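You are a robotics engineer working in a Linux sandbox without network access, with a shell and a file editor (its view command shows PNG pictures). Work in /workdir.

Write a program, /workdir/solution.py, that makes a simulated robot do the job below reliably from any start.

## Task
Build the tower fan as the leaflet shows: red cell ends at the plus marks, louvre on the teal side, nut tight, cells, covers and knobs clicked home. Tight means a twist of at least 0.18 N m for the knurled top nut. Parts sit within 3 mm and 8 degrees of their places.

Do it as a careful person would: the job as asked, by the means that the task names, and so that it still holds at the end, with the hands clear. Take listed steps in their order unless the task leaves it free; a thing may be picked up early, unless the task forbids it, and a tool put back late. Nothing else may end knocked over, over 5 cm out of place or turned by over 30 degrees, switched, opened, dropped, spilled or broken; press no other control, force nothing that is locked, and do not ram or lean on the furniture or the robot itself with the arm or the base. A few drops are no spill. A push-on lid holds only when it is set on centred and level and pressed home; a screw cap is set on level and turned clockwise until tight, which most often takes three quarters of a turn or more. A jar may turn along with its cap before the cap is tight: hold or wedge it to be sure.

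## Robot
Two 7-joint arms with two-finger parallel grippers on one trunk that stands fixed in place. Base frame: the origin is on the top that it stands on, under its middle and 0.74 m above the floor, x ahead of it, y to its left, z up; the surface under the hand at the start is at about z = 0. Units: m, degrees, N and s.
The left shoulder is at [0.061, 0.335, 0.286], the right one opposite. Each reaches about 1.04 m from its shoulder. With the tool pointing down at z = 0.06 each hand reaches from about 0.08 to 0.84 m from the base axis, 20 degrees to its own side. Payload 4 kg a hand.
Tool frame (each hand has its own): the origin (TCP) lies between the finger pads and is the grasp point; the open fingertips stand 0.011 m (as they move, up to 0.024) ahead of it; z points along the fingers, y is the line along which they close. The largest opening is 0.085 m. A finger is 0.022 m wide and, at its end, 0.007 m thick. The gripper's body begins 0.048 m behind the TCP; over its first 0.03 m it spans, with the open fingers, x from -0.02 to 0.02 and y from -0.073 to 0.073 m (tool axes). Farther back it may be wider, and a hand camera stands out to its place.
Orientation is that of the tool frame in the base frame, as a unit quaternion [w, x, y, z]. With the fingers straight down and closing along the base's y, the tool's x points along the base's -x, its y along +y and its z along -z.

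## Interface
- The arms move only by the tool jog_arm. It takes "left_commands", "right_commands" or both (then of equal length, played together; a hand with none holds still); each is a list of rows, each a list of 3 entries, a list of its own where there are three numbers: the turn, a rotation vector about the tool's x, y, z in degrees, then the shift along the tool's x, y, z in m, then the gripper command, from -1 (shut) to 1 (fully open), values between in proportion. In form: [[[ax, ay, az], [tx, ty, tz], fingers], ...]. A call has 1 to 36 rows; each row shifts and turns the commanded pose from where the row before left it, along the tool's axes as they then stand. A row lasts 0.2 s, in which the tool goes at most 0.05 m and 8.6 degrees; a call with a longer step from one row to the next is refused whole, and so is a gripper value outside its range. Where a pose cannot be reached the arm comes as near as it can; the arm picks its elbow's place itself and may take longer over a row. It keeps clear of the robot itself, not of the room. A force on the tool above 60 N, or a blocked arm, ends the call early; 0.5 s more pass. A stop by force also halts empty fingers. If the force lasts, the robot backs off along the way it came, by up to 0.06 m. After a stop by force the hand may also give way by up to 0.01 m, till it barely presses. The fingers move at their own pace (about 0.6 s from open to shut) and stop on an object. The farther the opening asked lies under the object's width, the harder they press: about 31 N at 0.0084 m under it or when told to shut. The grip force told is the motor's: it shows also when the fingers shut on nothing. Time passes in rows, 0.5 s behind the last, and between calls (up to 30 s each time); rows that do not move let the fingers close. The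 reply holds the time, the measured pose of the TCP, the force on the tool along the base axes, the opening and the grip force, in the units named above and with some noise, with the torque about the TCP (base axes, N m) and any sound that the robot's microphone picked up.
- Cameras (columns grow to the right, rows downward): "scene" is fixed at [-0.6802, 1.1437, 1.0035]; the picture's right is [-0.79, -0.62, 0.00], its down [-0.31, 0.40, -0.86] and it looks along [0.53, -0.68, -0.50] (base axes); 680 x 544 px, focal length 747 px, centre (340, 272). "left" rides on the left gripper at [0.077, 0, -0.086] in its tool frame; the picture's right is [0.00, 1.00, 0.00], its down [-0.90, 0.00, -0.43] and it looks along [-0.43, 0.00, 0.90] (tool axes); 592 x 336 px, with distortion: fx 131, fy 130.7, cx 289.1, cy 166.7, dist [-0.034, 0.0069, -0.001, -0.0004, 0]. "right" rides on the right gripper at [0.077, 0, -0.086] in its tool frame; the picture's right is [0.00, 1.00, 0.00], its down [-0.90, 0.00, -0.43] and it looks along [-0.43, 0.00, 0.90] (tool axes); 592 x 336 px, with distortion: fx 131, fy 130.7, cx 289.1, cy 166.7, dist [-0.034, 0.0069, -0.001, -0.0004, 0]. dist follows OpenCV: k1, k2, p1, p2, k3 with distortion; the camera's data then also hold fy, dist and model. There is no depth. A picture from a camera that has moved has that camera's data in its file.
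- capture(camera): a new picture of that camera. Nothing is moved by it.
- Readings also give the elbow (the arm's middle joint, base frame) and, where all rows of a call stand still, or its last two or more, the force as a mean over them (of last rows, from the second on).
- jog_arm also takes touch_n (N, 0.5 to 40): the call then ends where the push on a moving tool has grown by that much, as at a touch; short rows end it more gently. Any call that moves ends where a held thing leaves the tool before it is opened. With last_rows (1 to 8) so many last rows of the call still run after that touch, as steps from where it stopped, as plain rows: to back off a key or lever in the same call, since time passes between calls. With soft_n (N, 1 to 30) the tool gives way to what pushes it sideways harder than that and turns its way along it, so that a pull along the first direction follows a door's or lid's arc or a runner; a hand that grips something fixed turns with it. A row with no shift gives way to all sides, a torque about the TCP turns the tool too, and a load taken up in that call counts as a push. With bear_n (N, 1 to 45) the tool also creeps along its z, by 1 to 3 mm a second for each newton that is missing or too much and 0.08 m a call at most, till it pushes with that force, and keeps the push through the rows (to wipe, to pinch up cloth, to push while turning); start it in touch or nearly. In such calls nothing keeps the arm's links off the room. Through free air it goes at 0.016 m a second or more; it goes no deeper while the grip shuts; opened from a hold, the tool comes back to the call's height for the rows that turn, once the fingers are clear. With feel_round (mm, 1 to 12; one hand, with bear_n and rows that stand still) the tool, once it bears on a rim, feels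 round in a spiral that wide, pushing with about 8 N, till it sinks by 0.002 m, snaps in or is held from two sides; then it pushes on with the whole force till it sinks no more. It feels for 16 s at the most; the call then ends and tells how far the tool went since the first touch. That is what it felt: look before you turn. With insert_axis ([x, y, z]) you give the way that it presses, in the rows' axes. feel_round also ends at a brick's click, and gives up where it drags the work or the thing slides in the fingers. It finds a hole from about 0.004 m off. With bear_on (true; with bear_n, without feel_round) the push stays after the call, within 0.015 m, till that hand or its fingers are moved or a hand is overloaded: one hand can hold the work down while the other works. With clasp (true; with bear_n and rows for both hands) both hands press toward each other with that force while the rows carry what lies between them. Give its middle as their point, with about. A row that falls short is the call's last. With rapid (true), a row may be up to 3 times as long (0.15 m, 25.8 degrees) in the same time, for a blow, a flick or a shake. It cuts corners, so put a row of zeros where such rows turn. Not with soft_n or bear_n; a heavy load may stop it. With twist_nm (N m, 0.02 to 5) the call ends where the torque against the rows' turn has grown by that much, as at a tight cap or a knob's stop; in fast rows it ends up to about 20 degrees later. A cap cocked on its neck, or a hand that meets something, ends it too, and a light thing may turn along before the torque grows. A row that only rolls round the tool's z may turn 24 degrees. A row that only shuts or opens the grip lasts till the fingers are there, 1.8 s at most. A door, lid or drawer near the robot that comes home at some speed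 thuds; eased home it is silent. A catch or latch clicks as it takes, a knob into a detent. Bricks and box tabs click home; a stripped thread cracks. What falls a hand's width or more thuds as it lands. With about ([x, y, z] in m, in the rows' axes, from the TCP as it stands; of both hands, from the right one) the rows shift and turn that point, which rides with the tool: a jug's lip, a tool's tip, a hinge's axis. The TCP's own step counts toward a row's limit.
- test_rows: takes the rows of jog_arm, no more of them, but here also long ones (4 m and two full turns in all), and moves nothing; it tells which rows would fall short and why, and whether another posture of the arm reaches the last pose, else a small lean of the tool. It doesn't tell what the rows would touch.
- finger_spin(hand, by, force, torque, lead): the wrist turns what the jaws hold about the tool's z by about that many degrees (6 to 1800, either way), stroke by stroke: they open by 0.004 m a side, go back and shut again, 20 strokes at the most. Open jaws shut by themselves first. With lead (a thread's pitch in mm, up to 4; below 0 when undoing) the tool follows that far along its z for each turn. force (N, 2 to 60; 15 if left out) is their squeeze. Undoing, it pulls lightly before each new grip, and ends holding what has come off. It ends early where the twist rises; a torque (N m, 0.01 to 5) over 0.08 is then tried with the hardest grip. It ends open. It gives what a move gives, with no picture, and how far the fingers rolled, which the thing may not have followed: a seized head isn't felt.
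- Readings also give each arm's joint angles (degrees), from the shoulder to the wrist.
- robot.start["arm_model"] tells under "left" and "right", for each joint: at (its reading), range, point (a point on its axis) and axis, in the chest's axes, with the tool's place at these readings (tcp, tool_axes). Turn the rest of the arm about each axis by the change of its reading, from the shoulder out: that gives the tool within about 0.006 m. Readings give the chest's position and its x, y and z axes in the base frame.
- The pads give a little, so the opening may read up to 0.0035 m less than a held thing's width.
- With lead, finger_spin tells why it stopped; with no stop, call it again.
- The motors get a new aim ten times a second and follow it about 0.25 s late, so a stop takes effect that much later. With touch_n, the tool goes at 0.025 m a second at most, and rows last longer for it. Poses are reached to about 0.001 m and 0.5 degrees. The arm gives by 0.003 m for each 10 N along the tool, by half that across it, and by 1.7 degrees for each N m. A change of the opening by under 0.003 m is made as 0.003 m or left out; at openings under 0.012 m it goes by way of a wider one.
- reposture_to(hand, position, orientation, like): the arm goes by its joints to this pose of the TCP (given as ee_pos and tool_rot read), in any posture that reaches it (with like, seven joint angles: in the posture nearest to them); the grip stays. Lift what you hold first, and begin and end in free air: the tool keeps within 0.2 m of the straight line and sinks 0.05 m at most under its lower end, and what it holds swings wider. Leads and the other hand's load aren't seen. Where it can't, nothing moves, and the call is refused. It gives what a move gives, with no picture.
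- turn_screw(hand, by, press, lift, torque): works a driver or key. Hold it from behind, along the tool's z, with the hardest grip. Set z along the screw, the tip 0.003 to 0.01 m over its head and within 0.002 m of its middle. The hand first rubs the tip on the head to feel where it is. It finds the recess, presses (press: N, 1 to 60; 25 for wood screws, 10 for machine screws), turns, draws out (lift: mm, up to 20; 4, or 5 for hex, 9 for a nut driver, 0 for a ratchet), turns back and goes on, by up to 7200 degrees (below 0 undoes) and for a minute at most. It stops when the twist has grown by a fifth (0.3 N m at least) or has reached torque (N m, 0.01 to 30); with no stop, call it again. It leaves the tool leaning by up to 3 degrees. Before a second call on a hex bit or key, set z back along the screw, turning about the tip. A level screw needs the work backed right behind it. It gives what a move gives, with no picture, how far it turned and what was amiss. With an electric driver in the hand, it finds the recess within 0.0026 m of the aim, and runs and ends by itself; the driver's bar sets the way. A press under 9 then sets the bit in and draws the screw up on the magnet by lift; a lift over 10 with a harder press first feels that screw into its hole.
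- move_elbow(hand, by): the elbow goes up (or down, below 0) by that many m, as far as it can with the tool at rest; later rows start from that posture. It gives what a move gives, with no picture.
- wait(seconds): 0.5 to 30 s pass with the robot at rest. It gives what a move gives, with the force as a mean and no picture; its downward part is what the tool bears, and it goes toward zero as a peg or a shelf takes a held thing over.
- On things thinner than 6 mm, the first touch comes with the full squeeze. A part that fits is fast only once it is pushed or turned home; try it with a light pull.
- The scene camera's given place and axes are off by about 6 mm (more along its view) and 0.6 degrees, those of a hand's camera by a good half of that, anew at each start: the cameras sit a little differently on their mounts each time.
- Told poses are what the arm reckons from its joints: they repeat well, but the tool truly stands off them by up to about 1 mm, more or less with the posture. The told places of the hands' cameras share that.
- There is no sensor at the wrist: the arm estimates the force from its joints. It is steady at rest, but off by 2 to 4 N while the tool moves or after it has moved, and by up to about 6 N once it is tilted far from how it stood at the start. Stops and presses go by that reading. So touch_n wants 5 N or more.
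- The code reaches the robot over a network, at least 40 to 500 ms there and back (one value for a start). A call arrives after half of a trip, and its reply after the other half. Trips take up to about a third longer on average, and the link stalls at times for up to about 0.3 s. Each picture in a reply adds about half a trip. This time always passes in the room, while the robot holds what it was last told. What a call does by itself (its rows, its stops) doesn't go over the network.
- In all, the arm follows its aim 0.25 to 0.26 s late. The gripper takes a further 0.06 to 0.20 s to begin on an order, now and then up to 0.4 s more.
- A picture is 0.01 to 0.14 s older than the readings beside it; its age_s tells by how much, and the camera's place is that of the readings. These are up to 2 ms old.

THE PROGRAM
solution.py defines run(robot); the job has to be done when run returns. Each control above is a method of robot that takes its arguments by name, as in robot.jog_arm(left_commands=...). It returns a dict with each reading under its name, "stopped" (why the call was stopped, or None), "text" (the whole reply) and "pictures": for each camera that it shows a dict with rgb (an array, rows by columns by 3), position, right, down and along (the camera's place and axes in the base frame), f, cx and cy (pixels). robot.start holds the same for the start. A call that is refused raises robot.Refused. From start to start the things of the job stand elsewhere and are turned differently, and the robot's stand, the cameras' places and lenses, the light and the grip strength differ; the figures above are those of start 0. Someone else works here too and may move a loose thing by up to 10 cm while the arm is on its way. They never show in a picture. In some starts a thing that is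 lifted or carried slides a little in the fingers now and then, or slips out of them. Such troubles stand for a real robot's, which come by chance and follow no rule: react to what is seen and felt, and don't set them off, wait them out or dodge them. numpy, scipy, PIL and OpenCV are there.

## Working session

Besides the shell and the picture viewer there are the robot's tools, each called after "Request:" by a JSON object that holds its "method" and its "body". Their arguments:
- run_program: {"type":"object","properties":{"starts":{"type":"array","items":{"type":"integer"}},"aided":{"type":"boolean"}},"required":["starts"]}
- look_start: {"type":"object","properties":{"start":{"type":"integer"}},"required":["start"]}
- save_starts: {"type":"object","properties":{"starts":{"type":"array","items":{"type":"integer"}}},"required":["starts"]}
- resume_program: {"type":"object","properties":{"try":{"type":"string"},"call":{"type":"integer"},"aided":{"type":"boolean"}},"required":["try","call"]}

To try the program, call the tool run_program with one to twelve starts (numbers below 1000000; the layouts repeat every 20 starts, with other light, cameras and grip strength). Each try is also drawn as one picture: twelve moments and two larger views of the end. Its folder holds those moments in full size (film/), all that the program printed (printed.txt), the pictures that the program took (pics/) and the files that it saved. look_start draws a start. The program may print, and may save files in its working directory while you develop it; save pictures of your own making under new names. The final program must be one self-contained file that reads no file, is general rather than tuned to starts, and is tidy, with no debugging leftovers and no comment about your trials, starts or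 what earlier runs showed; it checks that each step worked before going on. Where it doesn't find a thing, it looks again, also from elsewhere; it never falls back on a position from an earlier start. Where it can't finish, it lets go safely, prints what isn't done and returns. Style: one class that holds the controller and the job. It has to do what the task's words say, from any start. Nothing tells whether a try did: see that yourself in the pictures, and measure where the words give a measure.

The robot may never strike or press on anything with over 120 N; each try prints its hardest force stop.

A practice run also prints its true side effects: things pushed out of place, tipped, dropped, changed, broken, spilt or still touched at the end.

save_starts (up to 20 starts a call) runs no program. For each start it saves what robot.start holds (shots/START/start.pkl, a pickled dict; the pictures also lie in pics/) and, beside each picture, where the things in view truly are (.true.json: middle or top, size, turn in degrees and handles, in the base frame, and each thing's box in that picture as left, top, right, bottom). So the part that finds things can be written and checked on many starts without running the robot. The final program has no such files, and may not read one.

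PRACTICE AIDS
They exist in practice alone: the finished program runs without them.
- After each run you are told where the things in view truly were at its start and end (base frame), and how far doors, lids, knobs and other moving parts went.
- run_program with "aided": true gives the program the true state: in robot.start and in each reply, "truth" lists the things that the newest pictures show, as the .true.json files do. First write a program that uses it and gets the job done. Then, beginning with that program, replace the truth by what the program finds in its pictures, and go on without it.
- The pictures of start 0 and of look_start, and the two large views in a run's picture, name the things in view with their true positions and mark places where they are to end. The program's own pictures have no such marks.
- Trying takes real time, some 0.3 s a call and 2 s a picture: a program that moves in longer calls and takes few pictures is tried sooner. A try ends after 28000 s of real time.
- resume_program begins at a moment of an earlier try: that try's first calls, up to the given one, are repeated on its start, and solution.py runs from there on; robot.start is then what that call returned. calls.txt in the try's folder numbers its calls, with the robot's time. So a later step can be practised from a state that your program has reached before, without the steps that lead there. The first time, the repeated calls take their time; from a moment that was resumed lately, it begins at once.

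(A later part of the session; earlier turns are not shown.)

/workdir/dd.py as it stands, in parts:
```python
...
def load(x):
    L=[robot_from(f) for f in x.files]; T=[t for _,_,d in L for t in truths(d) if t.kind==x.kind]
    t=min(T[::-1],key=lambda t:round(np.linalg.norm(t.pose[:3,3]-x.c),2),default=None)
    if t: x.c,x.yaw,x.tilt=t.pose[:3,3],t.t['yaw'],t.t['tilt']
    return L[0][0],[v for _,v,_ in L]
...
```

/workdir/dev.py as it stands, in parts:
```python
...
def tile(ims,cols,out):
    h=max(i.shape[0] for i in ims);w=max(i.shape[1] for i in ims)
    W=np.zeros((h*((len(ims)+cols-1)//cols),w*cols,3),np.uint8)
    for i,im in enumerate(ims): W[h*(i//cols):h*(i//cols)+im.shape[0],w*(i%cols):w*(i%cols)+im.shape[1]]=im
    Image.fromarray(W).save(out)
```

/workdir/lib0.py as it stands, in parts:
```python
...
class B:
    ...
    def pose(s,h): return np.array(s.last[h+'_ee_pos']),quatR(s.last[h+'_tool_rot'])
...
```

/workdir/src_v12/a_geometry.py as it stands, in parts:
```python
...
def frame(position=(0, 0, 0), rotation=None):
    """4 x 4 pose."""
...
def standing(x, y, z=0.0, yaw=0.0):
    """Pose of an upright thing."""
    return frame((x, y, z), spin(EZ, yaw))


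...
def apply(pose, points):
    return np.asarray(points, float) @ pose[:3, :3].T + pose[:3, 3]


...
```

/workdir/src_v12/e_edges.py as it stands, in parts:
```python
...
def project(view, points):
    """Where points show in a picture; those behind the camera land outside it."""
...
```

Request:
{"method": "run_program", "body": {"starts": [252,253,254,255,256,257,258,259,260,261,262,263]}}

```text
start 252: the program ran to its end; ended at 1285 s after 565 calls; force stops 0; side effects: none; picture: runs/049_start252/film.png
truly, at the start (base frame, m): tower base middle [0.251, 0.043, 0.076], turned 118.0 degrees; ring motor middle [0.145, 0.233, 0.009], turned 1.0 degrees; top plate middle [0.14, -0.189, 0.011], turned -96.0 degrees; impeller drum middle [0.185, 0.311, 0.016], turned 175.0 degrees; impeller drum middle [0.331, 0.51, 0.016], turned -145.0 degrees; impeller drum middle [0.029, 0.167, 0.016], turned -178.0 degrees; grooved side middle [0.314, -0.14, 0.065], turned 92.0 degrees; grooved side middle [0.316, -0.19, 0.065], turned -88.0 degrees; slatted louvre middle [0.297, -0.272, 0.065], turned -88.0 degrees; intake mesh middle [0.345, -0.27, 0.065], turned -88.0 degrees; knurled top nut middle [0.207, -0.237, 0.01], turned 22.0 degrees; tower cell middle [0.185, 0.16, 0.009], turned -27.0 degrees; cell cover middle [0.152, 0.432, 0.011], turned -156.0 degrees; fluted knob middle [0.1, -0.269, 0.007], turned -152.0 degrees; tower cell middle [0.298, 0.241, 0.009], turned -91.0 degrees; cell cover middle [0.335, 0.338, 0.011], turned -126.0 degrees
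truly, at the end (base frame, m): tower base middle [0.251, 0.044, 0.076], turned 116.0 degrees; top plate middle [0.25, 0.044, 0.137], turned -64.0 degrees; grooved side middle [0.238, 0.07, 0.073], turned 116.0 degrees; grooved side middle [0.263, 0.018, 0.073], turned -65.0 degrees; slatted louvre middle [0.271, 0.053, 0.073], turned -64.0 degrees; intake mesh middle [0.23, 0.034, 0.073], turned -65.0 degrees; knurled top nut middle [0.251, 0.044, 0.15], turned -13.0 degrees; cell cover middle [0.292, 0.064, 0.025], turned 116.0 degrees; fluted knob middle [0.261, 0.02, 0.147], turned 83.0 degrees; cell cover middle [0.209, 0.024, 0.025], turned 116.0 degrees; fluted knob middle [0.239, 0.067, 0.147], turned -137.0 degrees; carton of covers middle [0.549, -0.465, 0.055], turned -88.0 degrees; carton of drums middle [0.543, 0.575, 0.055], turned -92.0 degrees; carton of ring motors middle [0.549, 0.385, 0.07], turned -91.0 degrees; carton of louvres middle [0.543, -0.275, 0.085], turned -89.0 degrees

start 253: the program ran to its end; ended at 1299 s after 571 calls; force stops 0; side effects: none; picture: runs/049_start253/film.png
truly, at the start (base frame, m): tower base middle [0.25, -0.214, 0.076], turned 101.0 degrees; ring motor middle [0.182, -0.332, 0.009], turned 170.0 degrees; top plate middle [0.389, -0.289, 0.011], turned -170.0 degrees; impeller drum middle [0.404, -0.206, 0.016], turned -9.0 degrees; impeller drum middle [0.393, -0.131, 0.016], turned 162.0 degrees; impeller drum middle [0.311, 0.025, 0.016], turned 107.0 degrees; grooved side middle [0.328, -0.402, 0.065], turned 91.0 degrees; grooved side middle [0.329, -0.452, 0.065], turned -89.0 degrees; slatted louvre middle [0.309, -0.533, 0.065], turned -89.0 degrees; intake mesh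 middle [0.357, -0.533, 0.065], turned -89.0 degrees; tower cell middle [0.091, -0.062, 0.009], turned -150.0 degrees; cell cover middle [0.194, 0.036, 0.011], turned -30.0 degrees; tower cell middle [0.312, -0.088, 0.009], turned 73.0 degrees; cell cover middle [0.342, 0.141, 0.011], turned 13.0 degrees; carton of louvres middle [0.593, -0.525, 0.085], turned -89.0 degrees; carton of covers middle [0.599, -0.715, 0.055], turned -88.0 degrees
truly, at the end (base frame, m): tower base middle [0.251, -0.214, 0.076], turned 101.0 degrees; top plate middle [0.251, -0.214, 0.137], turned -79.0 degrees; grooved side middle [0.257, -0.243, 0.073], turned -79.0 degrees; grooved side middle [0.246, -0.186, 0.073], turned 101.0 degrees; slatted louvre middle [0.273, -0.209, 0.073], turned -79.0 degrees; intake mesh middle [0.229, -0.218, 0.073], turned 101.0 degrees; knurled top nut middle [0.251, -0.214, 0.15], turned 157.0 degrees; cell cover middle [0.296, -0.205, 0.025], turned 101.0 degrees; fluted knob middle [0.246, -0.189, 0.147], turned 103.0 degrees; cell cover middle [0.206, -0.223, 0.025], turned -79.0 degrees; fluted knob middle [0.256, -0.24, 0.147], turned 180.0 degrees; slotted block middle [0.33, -0.477, 0.012], turned -89.0 degrees; carton of louvres middle [0.593, -0.525, 0.085], turned -89.0 degrees; carton of trim rings middle [0.599, 0.555, 0.055], turned -88.0 degrees

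start 254: the program ran to its end; ended at 1882 s after 674 calls; force stops 0; side effects: none; picture: runs/049_start254/film.png
truly, at the start (base frame, m): tower base middle [0.212, -0.212, 0.076], turned 175.0 degrees; ring motor middle [0.023, 0.23, 0.009], turned 164.0 degrees; top plate middle [0.21, -0.563, 0.011], turned 27.0 degrees; impeller drum middle [0.092, 0.038, 0.016], turned 31.0 degrees; impeller drum middle [0.099, 0.127, 0.016], turned 21.0 degrees; impeller drum middle [0.345, 0.093, 0.016], turned -172.0 degrees; grooved side middle [0.205, -0.328, 0.065], turned 75.0 degrees; grooved side middle [0.192, -0.376, 0.065], turned -105.0 degrees; slatted louvre middle [0.151, -0.449, 0.065], turned -105.0 degrees; intake mesh middle [0.197, -0.461, 0.065], turned -105.0 degrees; knurled top nut middle [-0.046, -0.318, 0.01], turned -15.0 degrees; tower cell middle [-0.038, 0.093, 0.009], turned -96.0 degrees; cell cover middle [0.197, 0.025, 0.011], turned -171.0 degrees; fluted knob middle [-0.096, -0.448, 0.007], turned 11.0 degrees; tower cell middle [0.214, -0.057, 0.009], turned -167.0 degrees; cell cover middle [0.176, 0.2, 0.011], turned 159.0 degrees
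truly, at the end (base frame, m): tower base middle [0.213, -0.212, 0.076], turned 175.0 degrees; top plate middle [0.213, -0.212, 0.137], turned -5.0 degrees; grooved side middle [0.242, -0.215, 0.073], turned -5.0 degrees; grooved side middle [0.184, -0.21, 0.073], turned 175.0 degrees; slatted louvre middle [0.215, -0.19, 0.073], turned -5.0 degrees; intake mesh middle [0.211, -0.234, 0.073], turned -5.0 degrees; knurled top nut middle [0.213, -0.212, 0.15], turned 104.0 degrees; cell cover middle [0.217, -0.167, 0.025], turned -5.0 degrees; fluted knob middle [0.239, -0.215, 0.147], turned 124.0 degrees; cell cover middle [0.209, -0.258, 0.025], turned 175.0 degrees; fluted knob middle [0.187, -0.21, 0.147], turned 120.0 degrees; carton of louvres middle [0.493, -0.425, 0.085], turned -89.0 degrees; carton of drums middle [0.493, 0.425, 0.055], turned -92.0 degrees; carton of covers middle [0.499, -0.615, 0.055], turned -88.0 degrees; carton of trim rings middle [0.499, 0.655, 0.055], turned -88.0 degrees; slotted block middle [0.186, -0.4, 0.012], turned -105.0 degrees
top plate: the plate has left the fingers

start 255: the program ran to its end; ended at 1299 s after 545 calls; force stops 0; side effects: none; picture: runs/049_start255/film.png
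truly, at the start (base frame, m): tower base middle [0.202, -0.027, 0.076], turned -96.0 degrees; ring motor middle [0.261, 0.423, 0.009], turned -168.0 degrees; top plate middle [0.059, -0.452, 0.011], turned 85.0 degrees; impeller drum middle [0.066, 0.14, 0.016], turned -33.0 degrees; impeller drum middle [0.42, 0.093, 0.016], turned 82.0 degrees; impeller drum middle [0.342, 0.344, 0.016], turned 164.0 degrees; grooved side middle [0.313, -0.171, 0.065], turned 120.0 degrees; grooved side middle [0.337, -0.214, 0.065], turned -60.0 degrees; slatted louvre middle [0.359, -0.295, 0.065], turned -60.0 degrees; intake mesh middle [0.4, -0.272, 0.065], turned -60.0 degrees; knurled top nut middle [0.234, -0.214, 0.01], turned -102.0 degrees; tower cell middle [0.332, 0.11, 0.009], turned 8.0 degrees; cell cover middle [0.224, 0.199, 0.011], turned -18.0 degrees; fluted knob middle [0.259, -0.388, 0.007], turned 55.0 degrees; tower cell middle [0.311, 0.177, 0.009], turned -79.0 degrees; cell cover middle [0.196, 0.328, 0.011], turned -107.0 degrees
truly, at the end (base frame, m): tower base middle [0.202, -0.027, 0.076], turned -96.0 degrees; top plate middle [0.202, -0.027, 0.137], turned -95.0 degrees; grooved side middle [0.205, 0.002, 0.073], turned 84.0 degrees; grooved side middle [0.199, -0.056, 0.073], turned -96.0 degrees; slatted louvre middle [0.18, -0.024, 0.073], turned 84.0 degrees; intake mesh middle [0.224, -0.03, 0.073], turned 84.0 degrees; knurled top nut middle [0.202, -0.027, 0.15], turned -133.0 degrees; cell cover middle [0.157, -0.022, 0.025], turned 84.0 degrees; fluted knob middle [0.2, -0.053, 0.147], turned 154.0 degrees; cell cover middle [0.248, -0.032, 0.025], turned 84.0 degrees; fluted knob middle [0.205, -0.001, 0.147], turned -46.0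 degrees; carton of drums middle [0.593, 0.525, 0.055], turned -92.0 degrees; carton of covers middle [0.599, -0.515, 0.055], turned -88.0 degrees; carton of louvres middle [0.593, -0.325, 0.085], turned -89.0 degrees

start 256: the program ran to its end; ended at 1931 s after 825 calls; force stops 0; side effects: none; picture: runs/049_start256/film.png
truly, at the start (base frame, m): tower base middle [0.19, -0.077, 0.076], turned 86.0 degrees; ring motor middle [0.342, 0.161, 0.009], turned -9.0 degrees; top plate middle [0.347, -0.214, 0.011], turned 72.0 degrees; impeller drum middle [0.19, 0.056, 0.016], turned 38.0 degrees; impeller drum middle [0.367, 0.066, 0.016], turned -89.0 degrees; impeller drum middle [0.085, 0.147, 0.016], turned 177.0 degrees; grooved side middle [0.383, -0.336, 0.065], turned 68.0 degrees; grooved side middle [0.364, -0.383, 0.065], turned -112.0 degrees; slatted louvre middle [0.313, -0.449, 0.065], turned -112.0 degrees; intake mesh middle [0.358, -0.468, 0.065], turned -112.0 degrees; knurled top nut middle [-0.031, -0.326, 0.01], turned -33.0 degrees; tower cell middle [0.198, 0.131, 0.009], turned -15.0 degrees; cell cover middle [0.201, 0.208, 0.011], turned 121.0 degrees; fluted knob middle [0.137, -0.33, 0.007], turned -130.0 degrees; tower cell middle [0.315, -0.019, 0.009], turned 103.0 degrees; cell cover middle [0.371, 0.291, 0.011], turned -97.0 degrees
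truly, at the end (base frame, m): tower base middle [0.198, -0.06, 0.076], turned 86.0 degrees; top plate middle [0.197, -0.06, 0.137], turned 86.0 degrees; grooved side middle [0.2, -0.031, 0.073], turned 86.0 degrees; grooved side middle [0.196, -0.089, 0.073], turned -94.0 degrees; slatted louvre middle [0.22, -0.062, 0.073], turned -95.0 degrees; intake mesh middle [0.176, -0.059, 0.073], turned -94.0 degrees; knurled top nut middle [0.198, -0.06, 0.15], turned 38.0 degrees; cell cover middle [0.244, -0.064, 0.025], turned -94.0 degrees; fluted knob middle [0.195, -0.086, 0.147], turned 121.0 degrees; cell cover middle [0.152, -0.057, 0.025], turned 86.0 degrees; fluted knob middle [0.199, -0.034, 0.147], turned 24.0 degrees; slotted block middle [0.354, -0.406, 0.012], turned -112.0 degrees; carton of louvres middle [0.593, -0.425, 0.085], turned -89.0 degrees; carton of drums middle [0.593, 0.425, 0.055], turned -92.0 degrees
second cell: the cell has left the fingers
mesh: the mesh has left the fingers

start 257: the program ran to its end; ended at 1300 s after 546 calls; force stops 0; side effects: none; picture: runs/049_start257/film.png
truly, at the start (base frame, m): tower base middle [0.378, -0.202, 0.076], turned -17.0 degrees; ring motor middle [0.264, -0.091, 0.009], turned 166.0 degrees; top plate middle [0.382, -0.52, 0.011], turned 32.0 degrees; impeller drum middle [0.219, 0.168, 0.016], turned 43.0 degrees; impeller drum middle [0.351, 0.019, 0.016], turned -164.0 degrees; impeller drum middle [0.129, -0.024, 0.016], turned -151.0 degrees; grooved side middle [0.275, -0.428, 0.065], turned 85.0 degrees; grooved side middle [0.27, -0.478, 0.065], turned -95.0 degrees; slatted louvre middle [0.242, -0.556, 0.065], turned -95.0 degrees; intake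 mesh middle [0.289, -0.561, 0.065], turned -95.0 degrees; knurled top nut middle [0.132, -0.469, 0.01], turned -17.0 degrees; tower cell middle [0.203, -0.217, 0.009], turned -42.0 degrees; cell cover middle [0.122, 0.128, 0.011], turned -72.0 degrees; fluted knob middle [0.077, -0.449, 0.007], turned -66.0 degrees; tower cell middle [0.206, 0.002, 0.009], turned -60.0 degrees; cell cover middle [0.282, 0.092, 0.011], turned 91.0 degrees
truly, at the end (base frame, m): tower base middle [0.378, -0.202, 0.076], turned -18.0 degrees; top plate middle [0.378, -0.201, 0.137], turned 161.0 degrees; impeller drum middle [0.378, -0.201, 0.08], turned -64.0 degrees; grooved side middle [0.35, -0.193, 0.073], turned 162.0 degrees; grooved side middle [0.405, -0.211, 0.073], turned -18.0 degrees; slatted louvre middle [0.37, -0.223, 0.073], turned -18.0 degrees; knurled top nut middle [0.378, -0.202, 0.15], turned -1.0 degrees; cell cover middle [0.392, -0.158, 0.025], turned 162.0 degrees; fluted knob middle [0.353, -0.193, 0.147], turned -6.0 degrees; cell cover middle [0.363, -0.246, 0.025], turned -18.0 degrees; fluted knob middle [0.402, -0.21, 0.147], turned -9.0 degrees; slotted block middle [0.268, -0.502, 0.012], turned -95.0 degrees; carton of louvres middle [0.593, -0.525, 0.085], turned -89.0 degrees; carton of trim rings middle [0.599, 0.555, 0.055], turned -88.0 degrees

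start 258: the program ran to its end; ended at 3335 s after 1359 calls; force stops 0; side effects: none; picture: runs/049_start258/film.png
truly, at the start (base frame, m): tower base middle [0.205, -0.131, 0.076], turned 73.0 degrees; ring motor middle [0.347, 0.386, 0.009], turned -77.0 degrees; top plate middle [0.373, -0.15, 0.011], turned -40.0 degrees; impeller drum middle [0.434, 0.135, 0.016], turned 135.0 degrees; impeller drum middle [0.245, 0.262, 0.016], turned -176.0 degrees; impeller drum middle [0.393, 0.041, 0.016], turned -81.0 degrees; grooved side middle [0.418, -0.302, 0.065], turned 87.0 degrees; grooved side middle [0.415, -0.352, 0.065], turned -93.0 degrees; slatted louvre middle [0.389, -0.432, 0.065], turned -93.0 degrees; intake mesh middle [0.437, -0.435, 0.065], turned -93.0 degrees; knurled top nut middle [0.286, -0.309, 0.01], turned 67.0 degrees; tower cell middle [0.173, 0.173, 0.009], turned 12.0 degrees; cell cover middle [0.14, 0.268, 0.011], turned -75.0 degrees; fluted knob middle [0.149, -0.334, 0.007], turned 31.0 degrees; tower cell middle [0.304, 0.106, 0.009], turned -82.0 degrees; cell cover middle [0.354, 0.205, 0.011], turned -120.0 degrees
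truly, at the end (base frame, m): tower base middle [0.206, -0.131, 0.076], turned 73.0 degrees; top plate middle [0.206, -0.131, 0.137], turned -106.0 degrees; grooved side middle [0.214, -0.104, 0.073], turned 73.0 degrees; grooved side middle [0.198, -0.159, 0.073], turned -107.0 degrees; slatted louvre middle [0.227, -0.138, 0.073], turned -106.0 degrees; knurled top nut middle [0.206, -0.131, 0.15], turned 22.0 degrees; cell cover middle [0.162, -0.118, 0.025], turned 74.0 degrees; fluted knob middle [0.213, -0.106, 0.147], turned -105.0 degrees; cell cover middle [0.25, -0.144, 0.025], turned 73.0 degrees; fluted knob middle [0.199, -0.156, 0.147], turned 59.0 degrees; carton of louvres middle [0.593, -0.425, 0.085], turned -89.0 degrees; slotted block middle [0.414, -0.377, 0.012], turned -93.0 degrees; carton of drums middle [0.593, 0.425, 0.055], turned -92.0 degrees
third drum: the drum has left the fingers
first side: the side has left the fingers
first side: the side has left the fingers
second side: the side has left the fingers
second side: the side keeps moving

start 259: the program ran to its end; ended at 2097 s after 887 calls; force stops 0; side effects: none; picture: runs/049_start259/film.png
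truly, at the start (base frame, m): tower base middle [0.25, -0.161, 0.076], turned -1.0 degrees; ring motor middle [0.385, -0.048, 0.009], turned 99.0 degrees; top plate middle [0.226, -0.314, 0.011], turned 94.0 degrees; impeller drum middle [0.347, 0.17, 0.016], turned -169.0 degrees; impeller drum middle [0.418, 0.135, 0.016], turned 54.0 degrees; impeller drum middle [0.382, 0.25, 0.016], turned 9.0 degrees; grooved side middle [0.385, -0.353, 0.065], turned 102.0 degrees; grooved side middle [0.396, -0.402, 0.065], turned -78.0 degrees; slatted louvre middle [0.392, -0.486, 0.065], turned -78.0 degrees; intake mesh middle [0.439, -0.476, 0.065], turned -78.0 degrees; knurled top nut middle [0.174, -0.44, 0.01], turned 60.0 degrees; tower cell middle [0.113, -0.005, 0.009], turned 21.0 degrees; cell cover middle [0.148, 0.143, 0.011], turned -7.0 degrees; tower cell middle [0.314, 0.026, 0.009], turned 23.0 degrees; cell cover middle [0.231, 0.159, 0.011], turned -108.0 degrees; fluted knob middle [0.319, -0.495, 0.007], turned -76.0 degrees
truly, at the end (base frame, m): tower base middle [0.25, -0.16, 0.076], turned -1.0 degrees; top plate middle [0.25, -0.159, 0.137], turned 179.0 degrees; grooved side middle [0.221, -0.159, 0.073], turned 179.0 degrees; grooved side middle [0.279, -0.16, 0.073], turned -1.0 degrees; slatted louvre middle [0.25, -0.182, 0.073], turned -1.0 degrees; intake mesh middle [0.251, -0.137, 0.073], turned -1.0 degrees; knurled top nut middle [0.25, -0.16, 0.15], turned 77.0 degrees; cell cover middle [0.249, -0.206, 0.025], turned -1.0 degrees; fluted knob middle [0.224, -0.159, 0.147], turned -11.0 degrees; cell cover middle [0.251, -0.114, 0.025], turned 179.0 degrees; fluted knob middle [0.276, -0.16, 0.147], turned -33.0 degrees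; slotted block middle [0.401, -0.426, 0.012], turned -78.0 degrees; carton of louvres middle [0.593, -0.425, 0.085], turned -89.0 degrees; carton of drums middle [0.593, 0.425, 0.055], turned -92.0 degrees
first cell: the cell is not between the fingers
second cell: the cell has left the fingers
first side: the first side does not go in
top plate: the plate has left the fingers

start 260: the program ran to its end; ended at 2124 s after 847 calls; force stops 0; side effects: none; picture: runs/049_start260/film.png
truly, at the start (base frame, m): tower base middle [0.22, -0.071, 0.076], turned -7.0 degrees; ring motor middle [0.385, 0.344, 0.009], turned -140.0 degrees; top plate middle [0.217, -0.279, 0.011], turned 166.0 degrees; impeller drum middle [0.277, 0.064, 0.016], turned -124.0 degrees; impeller drum middle [0.063, 0.144, 0.016], turned -135.0 degrees; impeller drum middle [-0.006, 0.133, 0.016], turned 167.0 degrees; grooved side middle [0.37, -0.24, 0.065], turned 73.0 degrees; grooved side middle [0.356, -0.287, 0.065], turned -107.0 degrees; slatted louvre middle [0.312, -0.359, 0.065], turned -107.0 degrees; intake mesh middle [0.358, -0.373, 0.065], turned -107.0 degrees; knurled top nut middle [-0.033, -0.267, 0.01], turned 121.0 degrees; tower cell middle [0.175, 0.058, 0.009], turned 162.0 degrees; cell cover middle [0.146, 0.205, 0.011], turned -108.0 degrees; fluted knob middle [-0.048, -0.35, 0.007], turned 39.0 degrees; tower cell middle [0.279, 0.227, 0.009], turned -133.0 degrees; cell cover middle [0.195, 0.339, 0.011], turned -65.0 degrees
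truly, at the end (base frame, m): tower base middle [0.22, -0.071, 0.076], turned -8.0 degrees; top plate middle [0.22, -0.07, 0.137], turned 173.0 degrees; grooved side middle [0.191, -0.067, 0.073], turned 173.0 degrees; grooved side middle [0.249, -0.075, 0.073], turned -8.0 degrees; slatted louvre middle [0.217, -0.093, 0.073], turned -7.0 degrees; knurled top nut middle [0.22, -0.071, 0.15], turned -102.0 degrees; cell cover middle [0.226, -0.025, 0.025], turned -7.0 degrees; fluted knob middle [0.194, -0.067, 0.147], turned -89.0 degrees; cell cover middle [0.214, -0.116, 0.025], turned -7.0 degrees; fluted knob middle [0.246, -0.073, 0.147], turned 14.0 degrees; carton of drums middle [0.543, 0.525, 0.055], turned -92.0 degrees; carton of covers middle [0.549, -0.515, 0.055], turned -88.0 degrees; carton of louvres middle [0.543, -0.325, 0.085], turned -89.0 degrees; carton of ring motors middle [0.549, 0.335, 0.07], turned -91.0 degrees; slotted block middle [0.348, -0.311, 0.012], turned -107.0 degrees
second cell: the cell has left the fingers
first drum: the drum has left the fingers
second drum: the drum is not where it was

start 261: the program ran to its end; ended at 1512 s after 554 calls; force stops 0; side effects: none; picture: runs/049_start261/film.png
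truly, at the start (base frame, m): tower base middle [0.074, -0.168, 0.076], turned -153.0 degrees; ring motor middle [0.324, -0.15, 0.009], turned -136.0 degrees; top plate middle [0.325, -0.528, 0.011], turned 105.0 degrees; impeller drum middle [0.24, -0.17, 0.016], turned 32.0 degrees; impeller drum middle [0.08, -0.027, 0.016], turned -89.0 degrees; impeller drum middle [0.35, 0.228, 0.016], turned 168.0 degrees; grooved side middle [0.333, -0.268, 0.065], turned 77.0 degrees; grooved side middle [0.321, -0.317, 0.065], turned -103.0 degrees; slatted louvre middle [0.282, -0.391, 0.065], turned -103.0 degrees; intake mesh middle [0.328, -0.402, 0.065], turned -103.0 degrees; knurled top nut middle [0.216, -0.273, 0.01], turned -161.0 degrees; tower cell middle [0.143, 0.027, 0.009], turned 124.0 degrees; cell cover middle [0.141, 0.159, 0.011], turned -16.0 degrees; tower cell middle [0.327, 0.101, 0.009], turned 76.0 degrees; cell cover middle [0.243, 0.302, 0.011], turned -68.0 degrees; carton of covers middle [0.549, -0.565, 0.055], turned -88.0 degrees
truly, at the end (base frame, m): tower base middle [0.066, -0.163, 0.076], turned -159.0 degrees; top plate middle [0.066, -0.163, 0.137], turned -160.0 degrees; grooved side middle [0.093, -0.153, 0.073], turned 21.0 degrees; grooved side middle [0.038, -0.173, 0.073], turned -159.0 degrees; slatted louvre middle [0.058, -0.142, 0.073], turned 21.0 degrees; intake mesh middle [0.074, -0.184, 0.073], turned 21.0 degrees; knurled top nut middle [0.066, -0.163, 0.15], turned 101.0 degrees; cell cover middle [0.049, -0.12, 0.025], turned 21.0 degrees; fluted knob middle [0.09, -0.154, 0.147], turned -147.0 degrees; cell cover middle [0.082, -0.206, 0.025], turned 21.0 degrees; fluted knob middle [0.041, -0.173, 0.147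], turned -28.0 degrees; carton of louvres middle [0.543, -0.375, 0.085], turned -89.0 degrees; carton of drums middle [0.543, 0.475, 0.055], turned -92.0 degrees; carton of covers middle [0.549, -0.565, 0.055], turned -88.0 degrees; slotted block middle [0.315, -0.341, 0.012], turned -103.0 degrees

start 262: the program ran to its end; ended at 1501 s after 579 calls; force stops 0; side effects: none; picture: runs/049_start262/film.png
truly, at the start (base frame, m): tower base middle [0.28, -0.201, 0.076], turned -179.0 degrees; ring motor middle [0.347, 0.082, 0.009], turned -107.0 degrees; top plate middle [0.286, -0.341, 0.011], turned -177.0 degrees; impeller drum middle [0.418, -0.123, 0.016], turned 129.0 degrees; impeller drum middle [0.336, 0.152, 0.016], turned 174.0 degrees; impeller drum middle [0.404, 0.004, 0.016], turned -105.0 degrees; grooved side middle [0.273, -0.442, 0.065], turned 104.0 degrees; grooved side middle [0.286, -0.49, 0.065], turned -76.0 degrees; slatted louvre middle [0.285, -0.574, 0.065], turned -76.0 degrees; intake mesh middle [0.332, -0.562, 0.065], turned -76.0 degrees; knurled top nut middle [0.127, -0.495, 0.01], turned 22.0 degrees; tower cell middle [0.154, -0.014, 0.009], turned 137.0 degrees; cell cover middle [0.061, 0.112, 0.011], turned -98.0 degrees; fluted knob middle [0.195, -0.609, 0.007], turned 85.0 degrees; tower cell middle [0.251, 0.039, 0.009], turned 89.0 degrees; cell cover middle [0.177, 0.16, 0.011], turned 72.0 degrees
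truly, at the end (base frame, m): tower base middle [0.28, -0.2, 0.076], turned -179.0 degrees; top plate middle [0.28, -0.2, 0.137], turned -179.0 degrees; grooved side middle [0.251, -0.2, 0.073], turned -179.0 degrees; grooved side middle [0.309, -0.199, 0.073], turned 1.0 degrees; intake mesh middle [0.281, -0.222, 0.073], turned 1.0 degrees; knurled top nut middle [0.28, -0.2, 0.15], turned 44.0 degrees; cell cover middle [0.281, -0.246, 0.025], turned -179.0 degrees; fluted knob middle [0.254, -0.2, 0.147], turned 117.0 degrees; cell cover middle [0.28, -0.154, 0.025], turned 1.0 degrees; fluted knob middle [0.306, -0.199, 0.147], turned -103.0 degrees; slotted block middle [0.292, -0.514, 0.012], turned -76.0 degrees; carton of louvres middle [0.593, -0.525, 0.085], turned -89.0 degrees; carton of trim rings middle [0.599, 0.555, 0.055], turned -88.0 degrees

start 263: the program ran to its end; ended at 1349 s after 571 calls; force stops 0; side effects: none; picture: runs/049_start263/film.png
truly, at the start (base frame, m): tower base middle [0.333, -0.246, 0.076], turned 179.0 degrees; ring motor middle [0.353, -0.04, 0.009], turned -158.0 degrees; top plate middle [0.18, -0.319, 0.011], turned 9.0 degrees; impeller drum middle [0.213, -0.221, 0.016], turned 39.0 degrees; impeller drum middle [0.26, 0.084, 0.016], turned 115.0 degrees; grooved side middle [0.31, -0.367, 0.065], turned 108.0 degrees; grooved side middle [0.326, -0.415, 0.065], turned -72.0 degrees; slatted louvre middle [0.331, -0.498, 0.065], turned -72.0 degrees; intake mesh middle [0.377, -0.483, 0.065], turned -72.0 degrees; knurled top nut middle [0.15, -0.469, 0.01], turned -52.0 degrees; tower cell middle [0.272, -0.066, 0.009], turned 5.0 degrees; fluted knob middle [0.209, -0.581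, 0.007], turned -178.0 degrees; tower cell middle [0.219, 0.032, 0.009], turned 178.0 degrees; cell cover middle [0.351, 0.172, 0.011], turned 97.0 degrees; fluted knob middle [0.315, -0.692, 0.007], turned -148.0 degrees; carton of louvres middle [0.593, -0.525, 0.085], turned -89.0 degrees
truly, at the end (base frame, m): tower base middle [0.346, -0.223, 0.076], turned 179.0 degrees; top plate middle [0.346, -0.223, 0.137], turned -1.0 degrees; impeller drum middle [0.346, -0.223, 0.08], turned 67.0 degrees; impeller drum middle [0.346, -0.223, 0.048], turned 174.0 degrees; impeller drum middle [0.346, -0.223, 0.112], turned -71.0 degrees; grooved side middle [0.375, -0.224, 0.073], turned -1.0 degrees; grooved side middle [0.317, -0.223, 0.073], turned 179.0 degrees; intake mesh middle [0.346, -0.246, 0.073], turned -1.0 degrees; knurled top nut middle [0.346, -0.223, 0.15], turned -39.0 degrees; cell cover middle [0.345, -0.269, 0.025], turned -1.0 degrees; fluted knob middle [0.32, -0.222, 0.147], turned -148.0 degrees; cell cover middle [0.347, -0.177, 0.025], turned -1.0 degrees; fluted knob middle [0.372, -0.223, 0.147], turned 62.0 degrees; slotted block middle [0.334, -0.438, 0.012], turned -72.0 degrees; carton of louvres middle [0.593, -0.525, 0.085], turned -89.0 degrees; carton of trim rings middle [0.599, 0.555, 0.055], turned -88.0 degrees
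```

```bash
cd /workdir && export OMP_NUM_THREADS=1 OPENBLAS_NUM_THREADS=1 && cat vf.py | head -60; python vf.py 049 0.251,0.043,118 0.25,-0.214,101 0.212,-0.212,175 0.202,-0.027,-96 0.198,-0.06,86 0.378,-0.202,-17 0.205,-0.131,73 0.25,-0.161,-1 0.22,-0.071,-7 0.07,-0.166,-155 0.28,-0.201,-179 0.346,-0.223,179
```

```text
# vf.py RUNPREFIX x,y,yaw ... : the program's own pictures of both cells in the base, and of the bare stack
exec(open('/workdir/off.py').read())
import json
A,B=[],[]
for run,b in zip(sorted(glob.glob('runs/'+sys.argv[1]+'*')),sys.argv[2:]):
    x,y,yaw=eval(b); base=standing(x,y,0,yaw); bc=bs=(-1,None)
    for f in sorted(glob.glob(run+'/pics/*.json')):
        if 'scene' in f or 'true' in f: continue
        j=json.load(open(f)); v=SimpleNamespace(pose=frame(j['position'],np.column_stack([j[k] for k in ('right','down','along')])),lens=(j['f'],j['fy'],j['cx'],j['cy'],*j['dist']))
        im=np.array(Image.open(f[:-4]+'png').convert('RGB')); g=im.astype(float)
        green=(g[...,1]>1.25*g[...,0])&(g[...,1]>1.25*g[...,2]); blue=(g[...,2]>1.45*g[...,0])&(g[...,2]>1.15*g[...,1])
        def share(m,P):
            q=project(v,apply(base,np.array(P)*MM)).round().astype(int); ok=(q>=0).all(1)&(q<(592,336)).all(1)
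            return m[q[ok,1],q[ok,0]].sum()/len(q)
        c=project(v,apply(base,[[0,0,.02],[0,0,.07]])); r=np.linalg.norm(v.pose[:3,3]-base[:3,3])
        s=min(share(green,[(a,46*k+d,27) for a in range(-25,20,5) for d in (-4,0,4)]) for k in (-1,1))-.002*np.linalg.norm(c[0]-(296,130))
        if s>bc[0]: bc=(s,im,c[0],r)
        s=share(blue,[(a,d,z) for z in range(40,128,8) for a in (-6,6) for d in (-6,6)])+.8*np.linalg.norm((v.pose[:3,3]-base[:3,3])[:2])/r-.001*np.linalg.norm(c[1]-(296,130))-r
        if s>bs[0]: bs=(s,im,c[1],r)
    for L,b in ((A,bc),(B,bs)):
        n=int(30/b[3]); c=cv2.resize(cv2.getRectSubPix(b[1],(n,n),tuple(map(float,b[2]))),(280,280),interpolation=cv2.INTER_CUBIC)
        cv2.putText(c,run[-3:],(5,25),0,.8,(255,255,0),2); L.append(c)
tile(A+B,6,'v/a.png')
```

View /workdir/v/a.png

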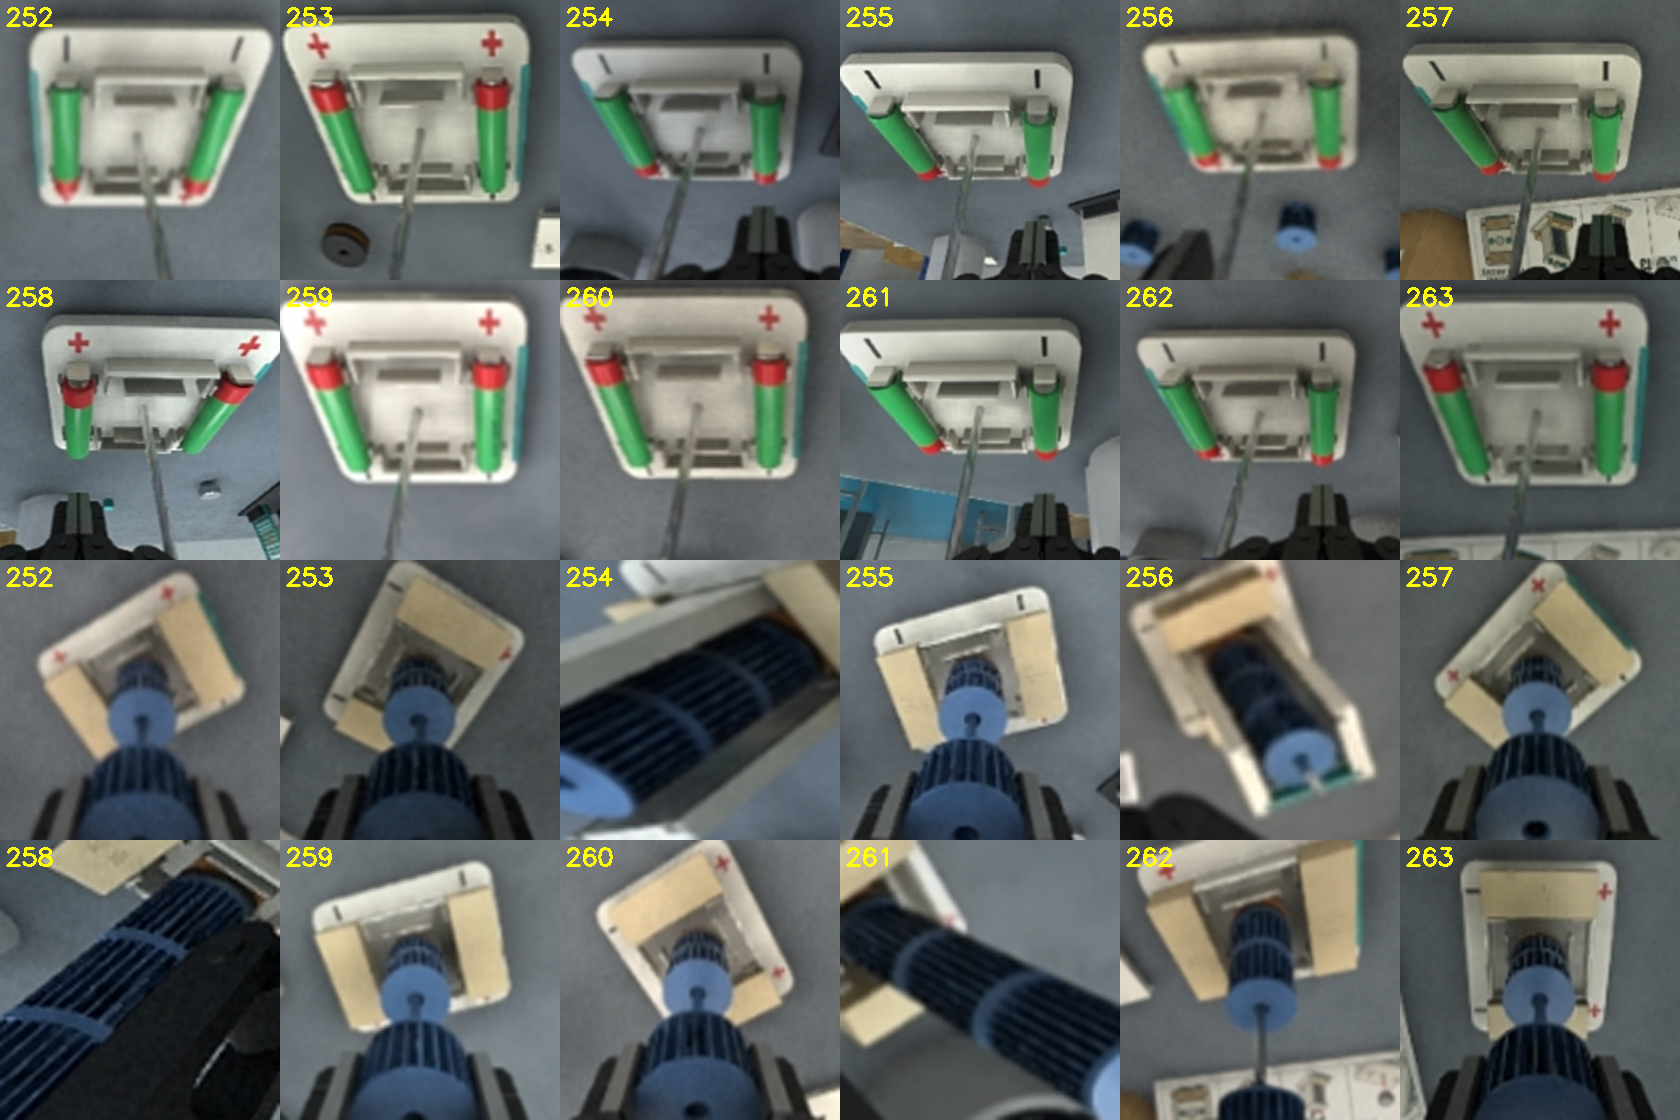

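```bash
cd /workdir && export OMP_NUM_THREADS=1 OPENBLAS_NUM_THREADS=1 && cat > vp.py <<'E'
# vp.py RUN start:x,y,yaw:side ... : late pictures that best show the louvre (side -1) or mesh (side +1) face of the tower
exec(open('/workdir/off.py').read())
import json
A=[]
for a in sys.argv[2:]:
    n,b,side=a.split(':'); x,y,yaw=eval(b); base=standing(x,y,0,yaw); run=f'runs/{sys.argv[1]}_start{n}'
    F=[f for f in sorted(glob.glob(run+'/pics/*.json'),key=lambda f:int(os.path.basename(f).split('_')[0])) if 'scene' not in f and 'true' not in f][-22:]
    C=[]
    for f in F:
        j=json.load(open(f)); v=SimpleNamespace(pose=frame(j['position'],np.column_stack([j[k] for k in ('right','down','along')])),lens=(j['f'],j['fy'],j['cx'],j['cy'],*j['dist']))
        P=apply(base,[[0,0.022*int(side),.08]]); c=project(v,P)[0]; d=v.pose[:3,3]-P[0]; r=np.linalg.norm(d)
        if 20<c[0]<572 and 15<c[1]<300 and (-d)@v.pose[:3,2]>0: C.append((int(side)*d@base[:3,1]/r**1.5,f,c,r))
    for s,f,c,r in sorted(C,key=lambda t:-t[0])[:2]:
        im=np.array(Image.open(f[:-4]+'png').convert('RGB')); k=int(32/r)
        c=cv2.resize(cv2.getRectSubPix(im,(k,k),tuple(map(float,c))),(300,300),interpolation=cv2.INTER_CUBIC)
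        cv2.putText(c,n+' '+os.path.basename(f)[:-5],(5,25),0,.7,(255,255,0),2); A.append(c)
tile(A,5 if len(A)<=10 else 6,'v/a.png')
E
python vp.py 049 257:0.378,-0.202,-18:1 258:0.206,-0.131,73:1 260:0.22,-0.071,-8:1 262:0.28,-0.2,-179:-1 263:0.346,-0.223,179:-1
```

```text
(no output)
```

View /workdir/v/a.png

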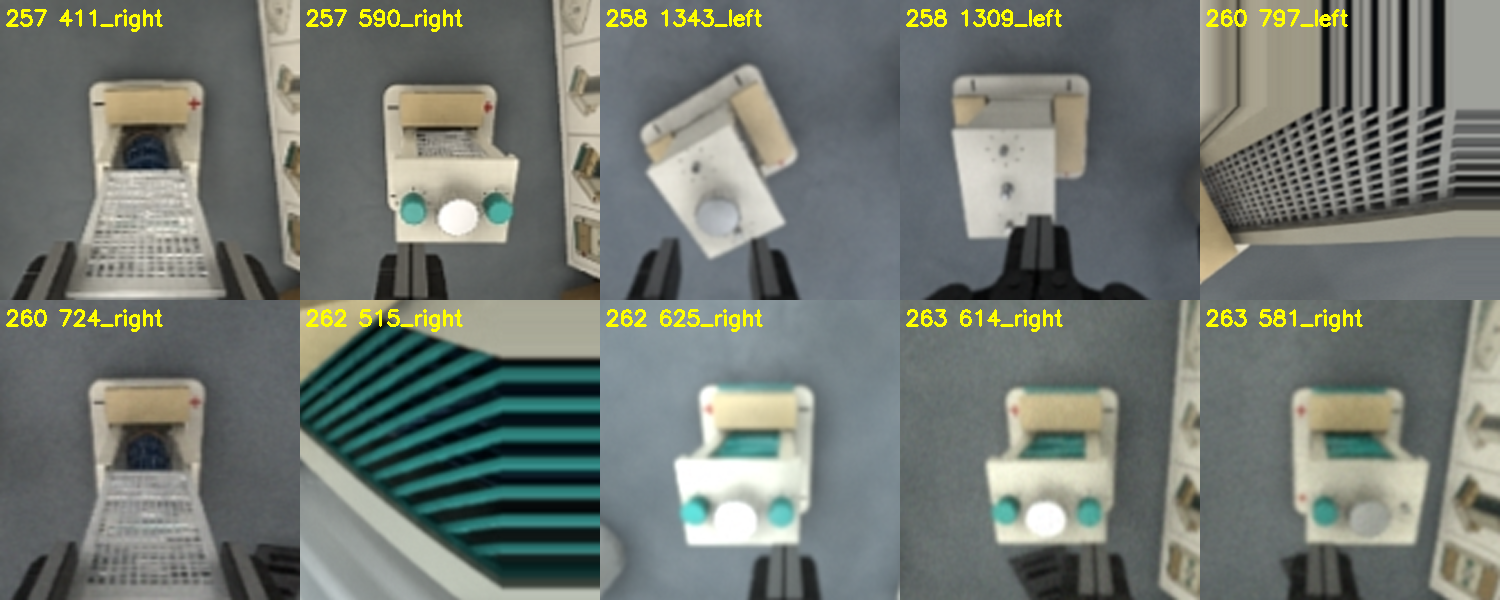

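View /workdir/runs/049_start258/film.png

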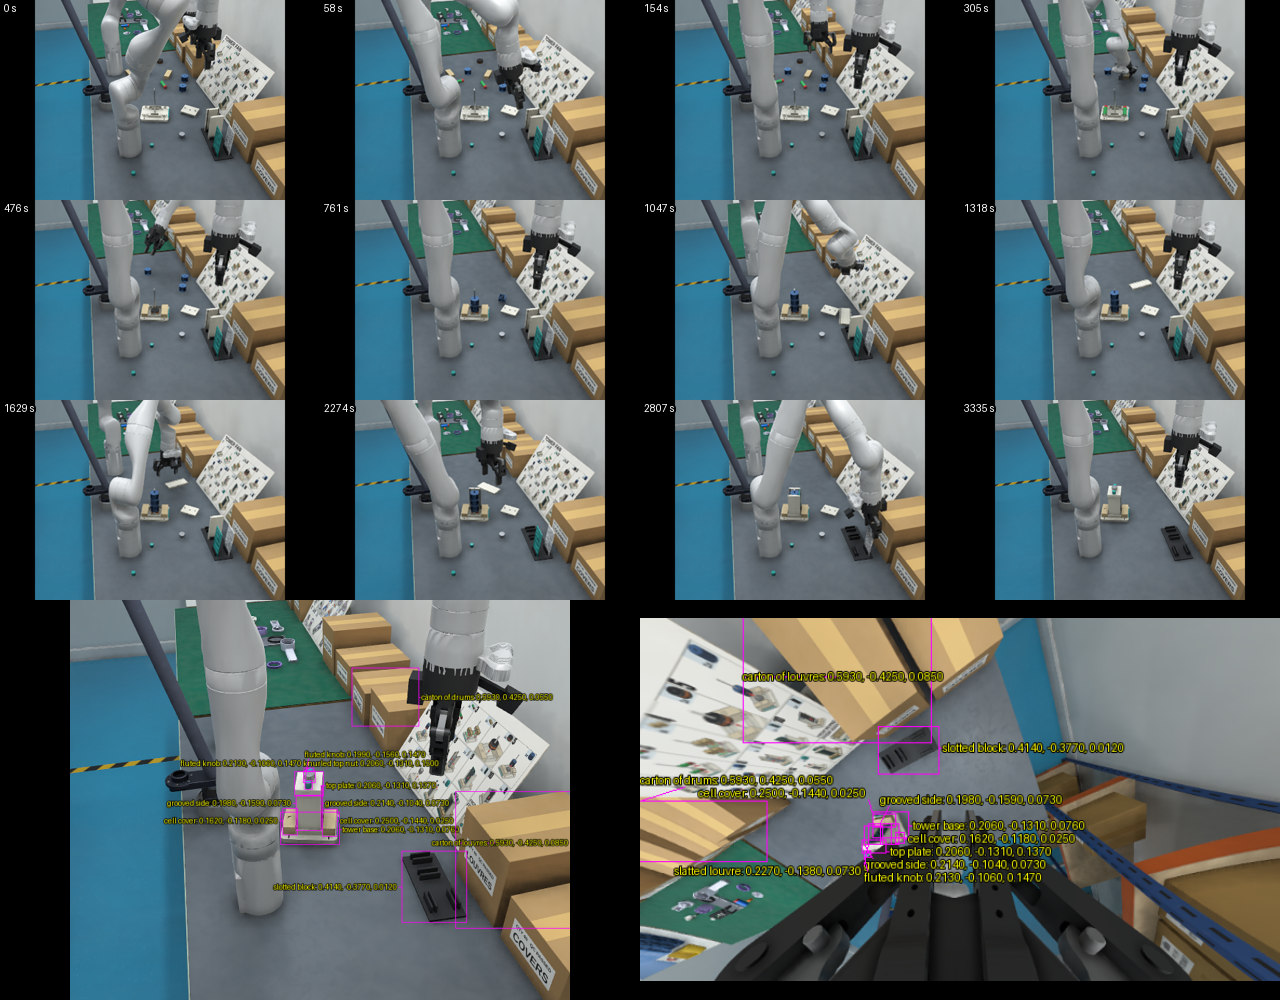

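```bash
cd /workdir && cat sheet.py capmap.py; ls runs/049_start258/pics | grep png | sort -n | tail -50 | tr '\n' ' '; grep -n "leaves\|left the" runs/049_start258/calls.txt | head; tail -3 runs/049_start258/calls.txt | cut -c1-200
```

```text
# sheet.py RUN lo hi [cols] [scale]: contact sheet of a run's pictures -> v/a.png
import cv2,glob,numpy as np,os,sys
run=glob.glob('runs/'+sys.argv[1]+'*')[0]; lo,hi=int(sys.argv[2]),int(sys.argv[3]); cols=int(sys.argv[4]) if len(sys.argv)>4 else 3; k=float(sys.argv[5]) if len(sys.argv)>5 else 1
num=lambda f:int(os.path.basename(f).split('_')[0])
ims=[]
for f in sorted((f for f in glob.glob(run+'/pics/*.png') if lo<=num(f)<=hi),key=num):
    im=cv2.resize(cv2.imread(f),(int(592*k),int(336*k)),interpolation=cv2.INTER_AREA); cv2.putText(im,os.path.basename(f)[:-4],(5,25),0,.7,(0,255,255),2); ims.append(im)
while len(ims)%cols: ims.append(ims[0]*0)
cv2.imwrite('v/a.png',np.vstack([np.hstack(ims[i:i+cols]) for i in range(0,len(ims),cols)]))
import sys,glob,os
run=glob.glob('runs/'+sys.argv[1]+'*')[0]; lo,hi=int(sys.argv[2]),int(sys.argv[3])
num=lambda f:int(os.path.basename(f).split('_')[0])
pics=sorted((f for f in glob.glob(run+'/pics/*.png') if num(f)>0),key=num); k=0; out=[]; last=0; cur=0
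for l in open(run+'/calls.txt'):
    w=l.split()
    if len(w)<4 or not w[0].isdigit(): continue
    tag=''
    if w[3]=='capture': cur=num(pics[k]); tag=os.path.basename(pics[k])[:-4]; k+=1
    if lo<=cur<=hi: out.append(f'{w[0]}:{w[3][:4]}+{float(w[1])-last:.1f} {tag}'.strip())
    last=float(w[1])
print('; '.join(out))
1041_right.png 1048_left.png 1054_right.png 1059_right.png 1065_right.png 1070_right.png 1080_left.png 1107_right.png 1112_right.png 1117_right.png 1121_right.png 1126_right.png 1135_right.png 1139_right.png 1145_left.png 1149_left.png 1154_left.png 1164_right.png 1168_right.png 1173_right.png 1178_right.png 1182_right.png 1191_left.png 1200_left.png 1203_left.png 1215_right.png 1223_right.png 1231_right.png 1234_right.png 1244_right.png 1252_right.png 1261_right.png 1264_right.png 1274_right.png 1284_left.png 1295_left.png 1298_left.png 1309_left.png 1318_left.png 1327_left.png 1330_left.png 1343_left.png 1364_left.png 1374_left.png 1377_left.png 1388_left.png 1398_right.png 1406_right.png 1409_right.png 1420_left.png 1348 3328.2 s jog_arm
1349 3330.7 s jog_arm
1350 3334.7 s jog_arm
```

```bash
cd /workdir && python sheet.py 049_start258 1252 1298 3 0.9
```

```text
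(no output)
```

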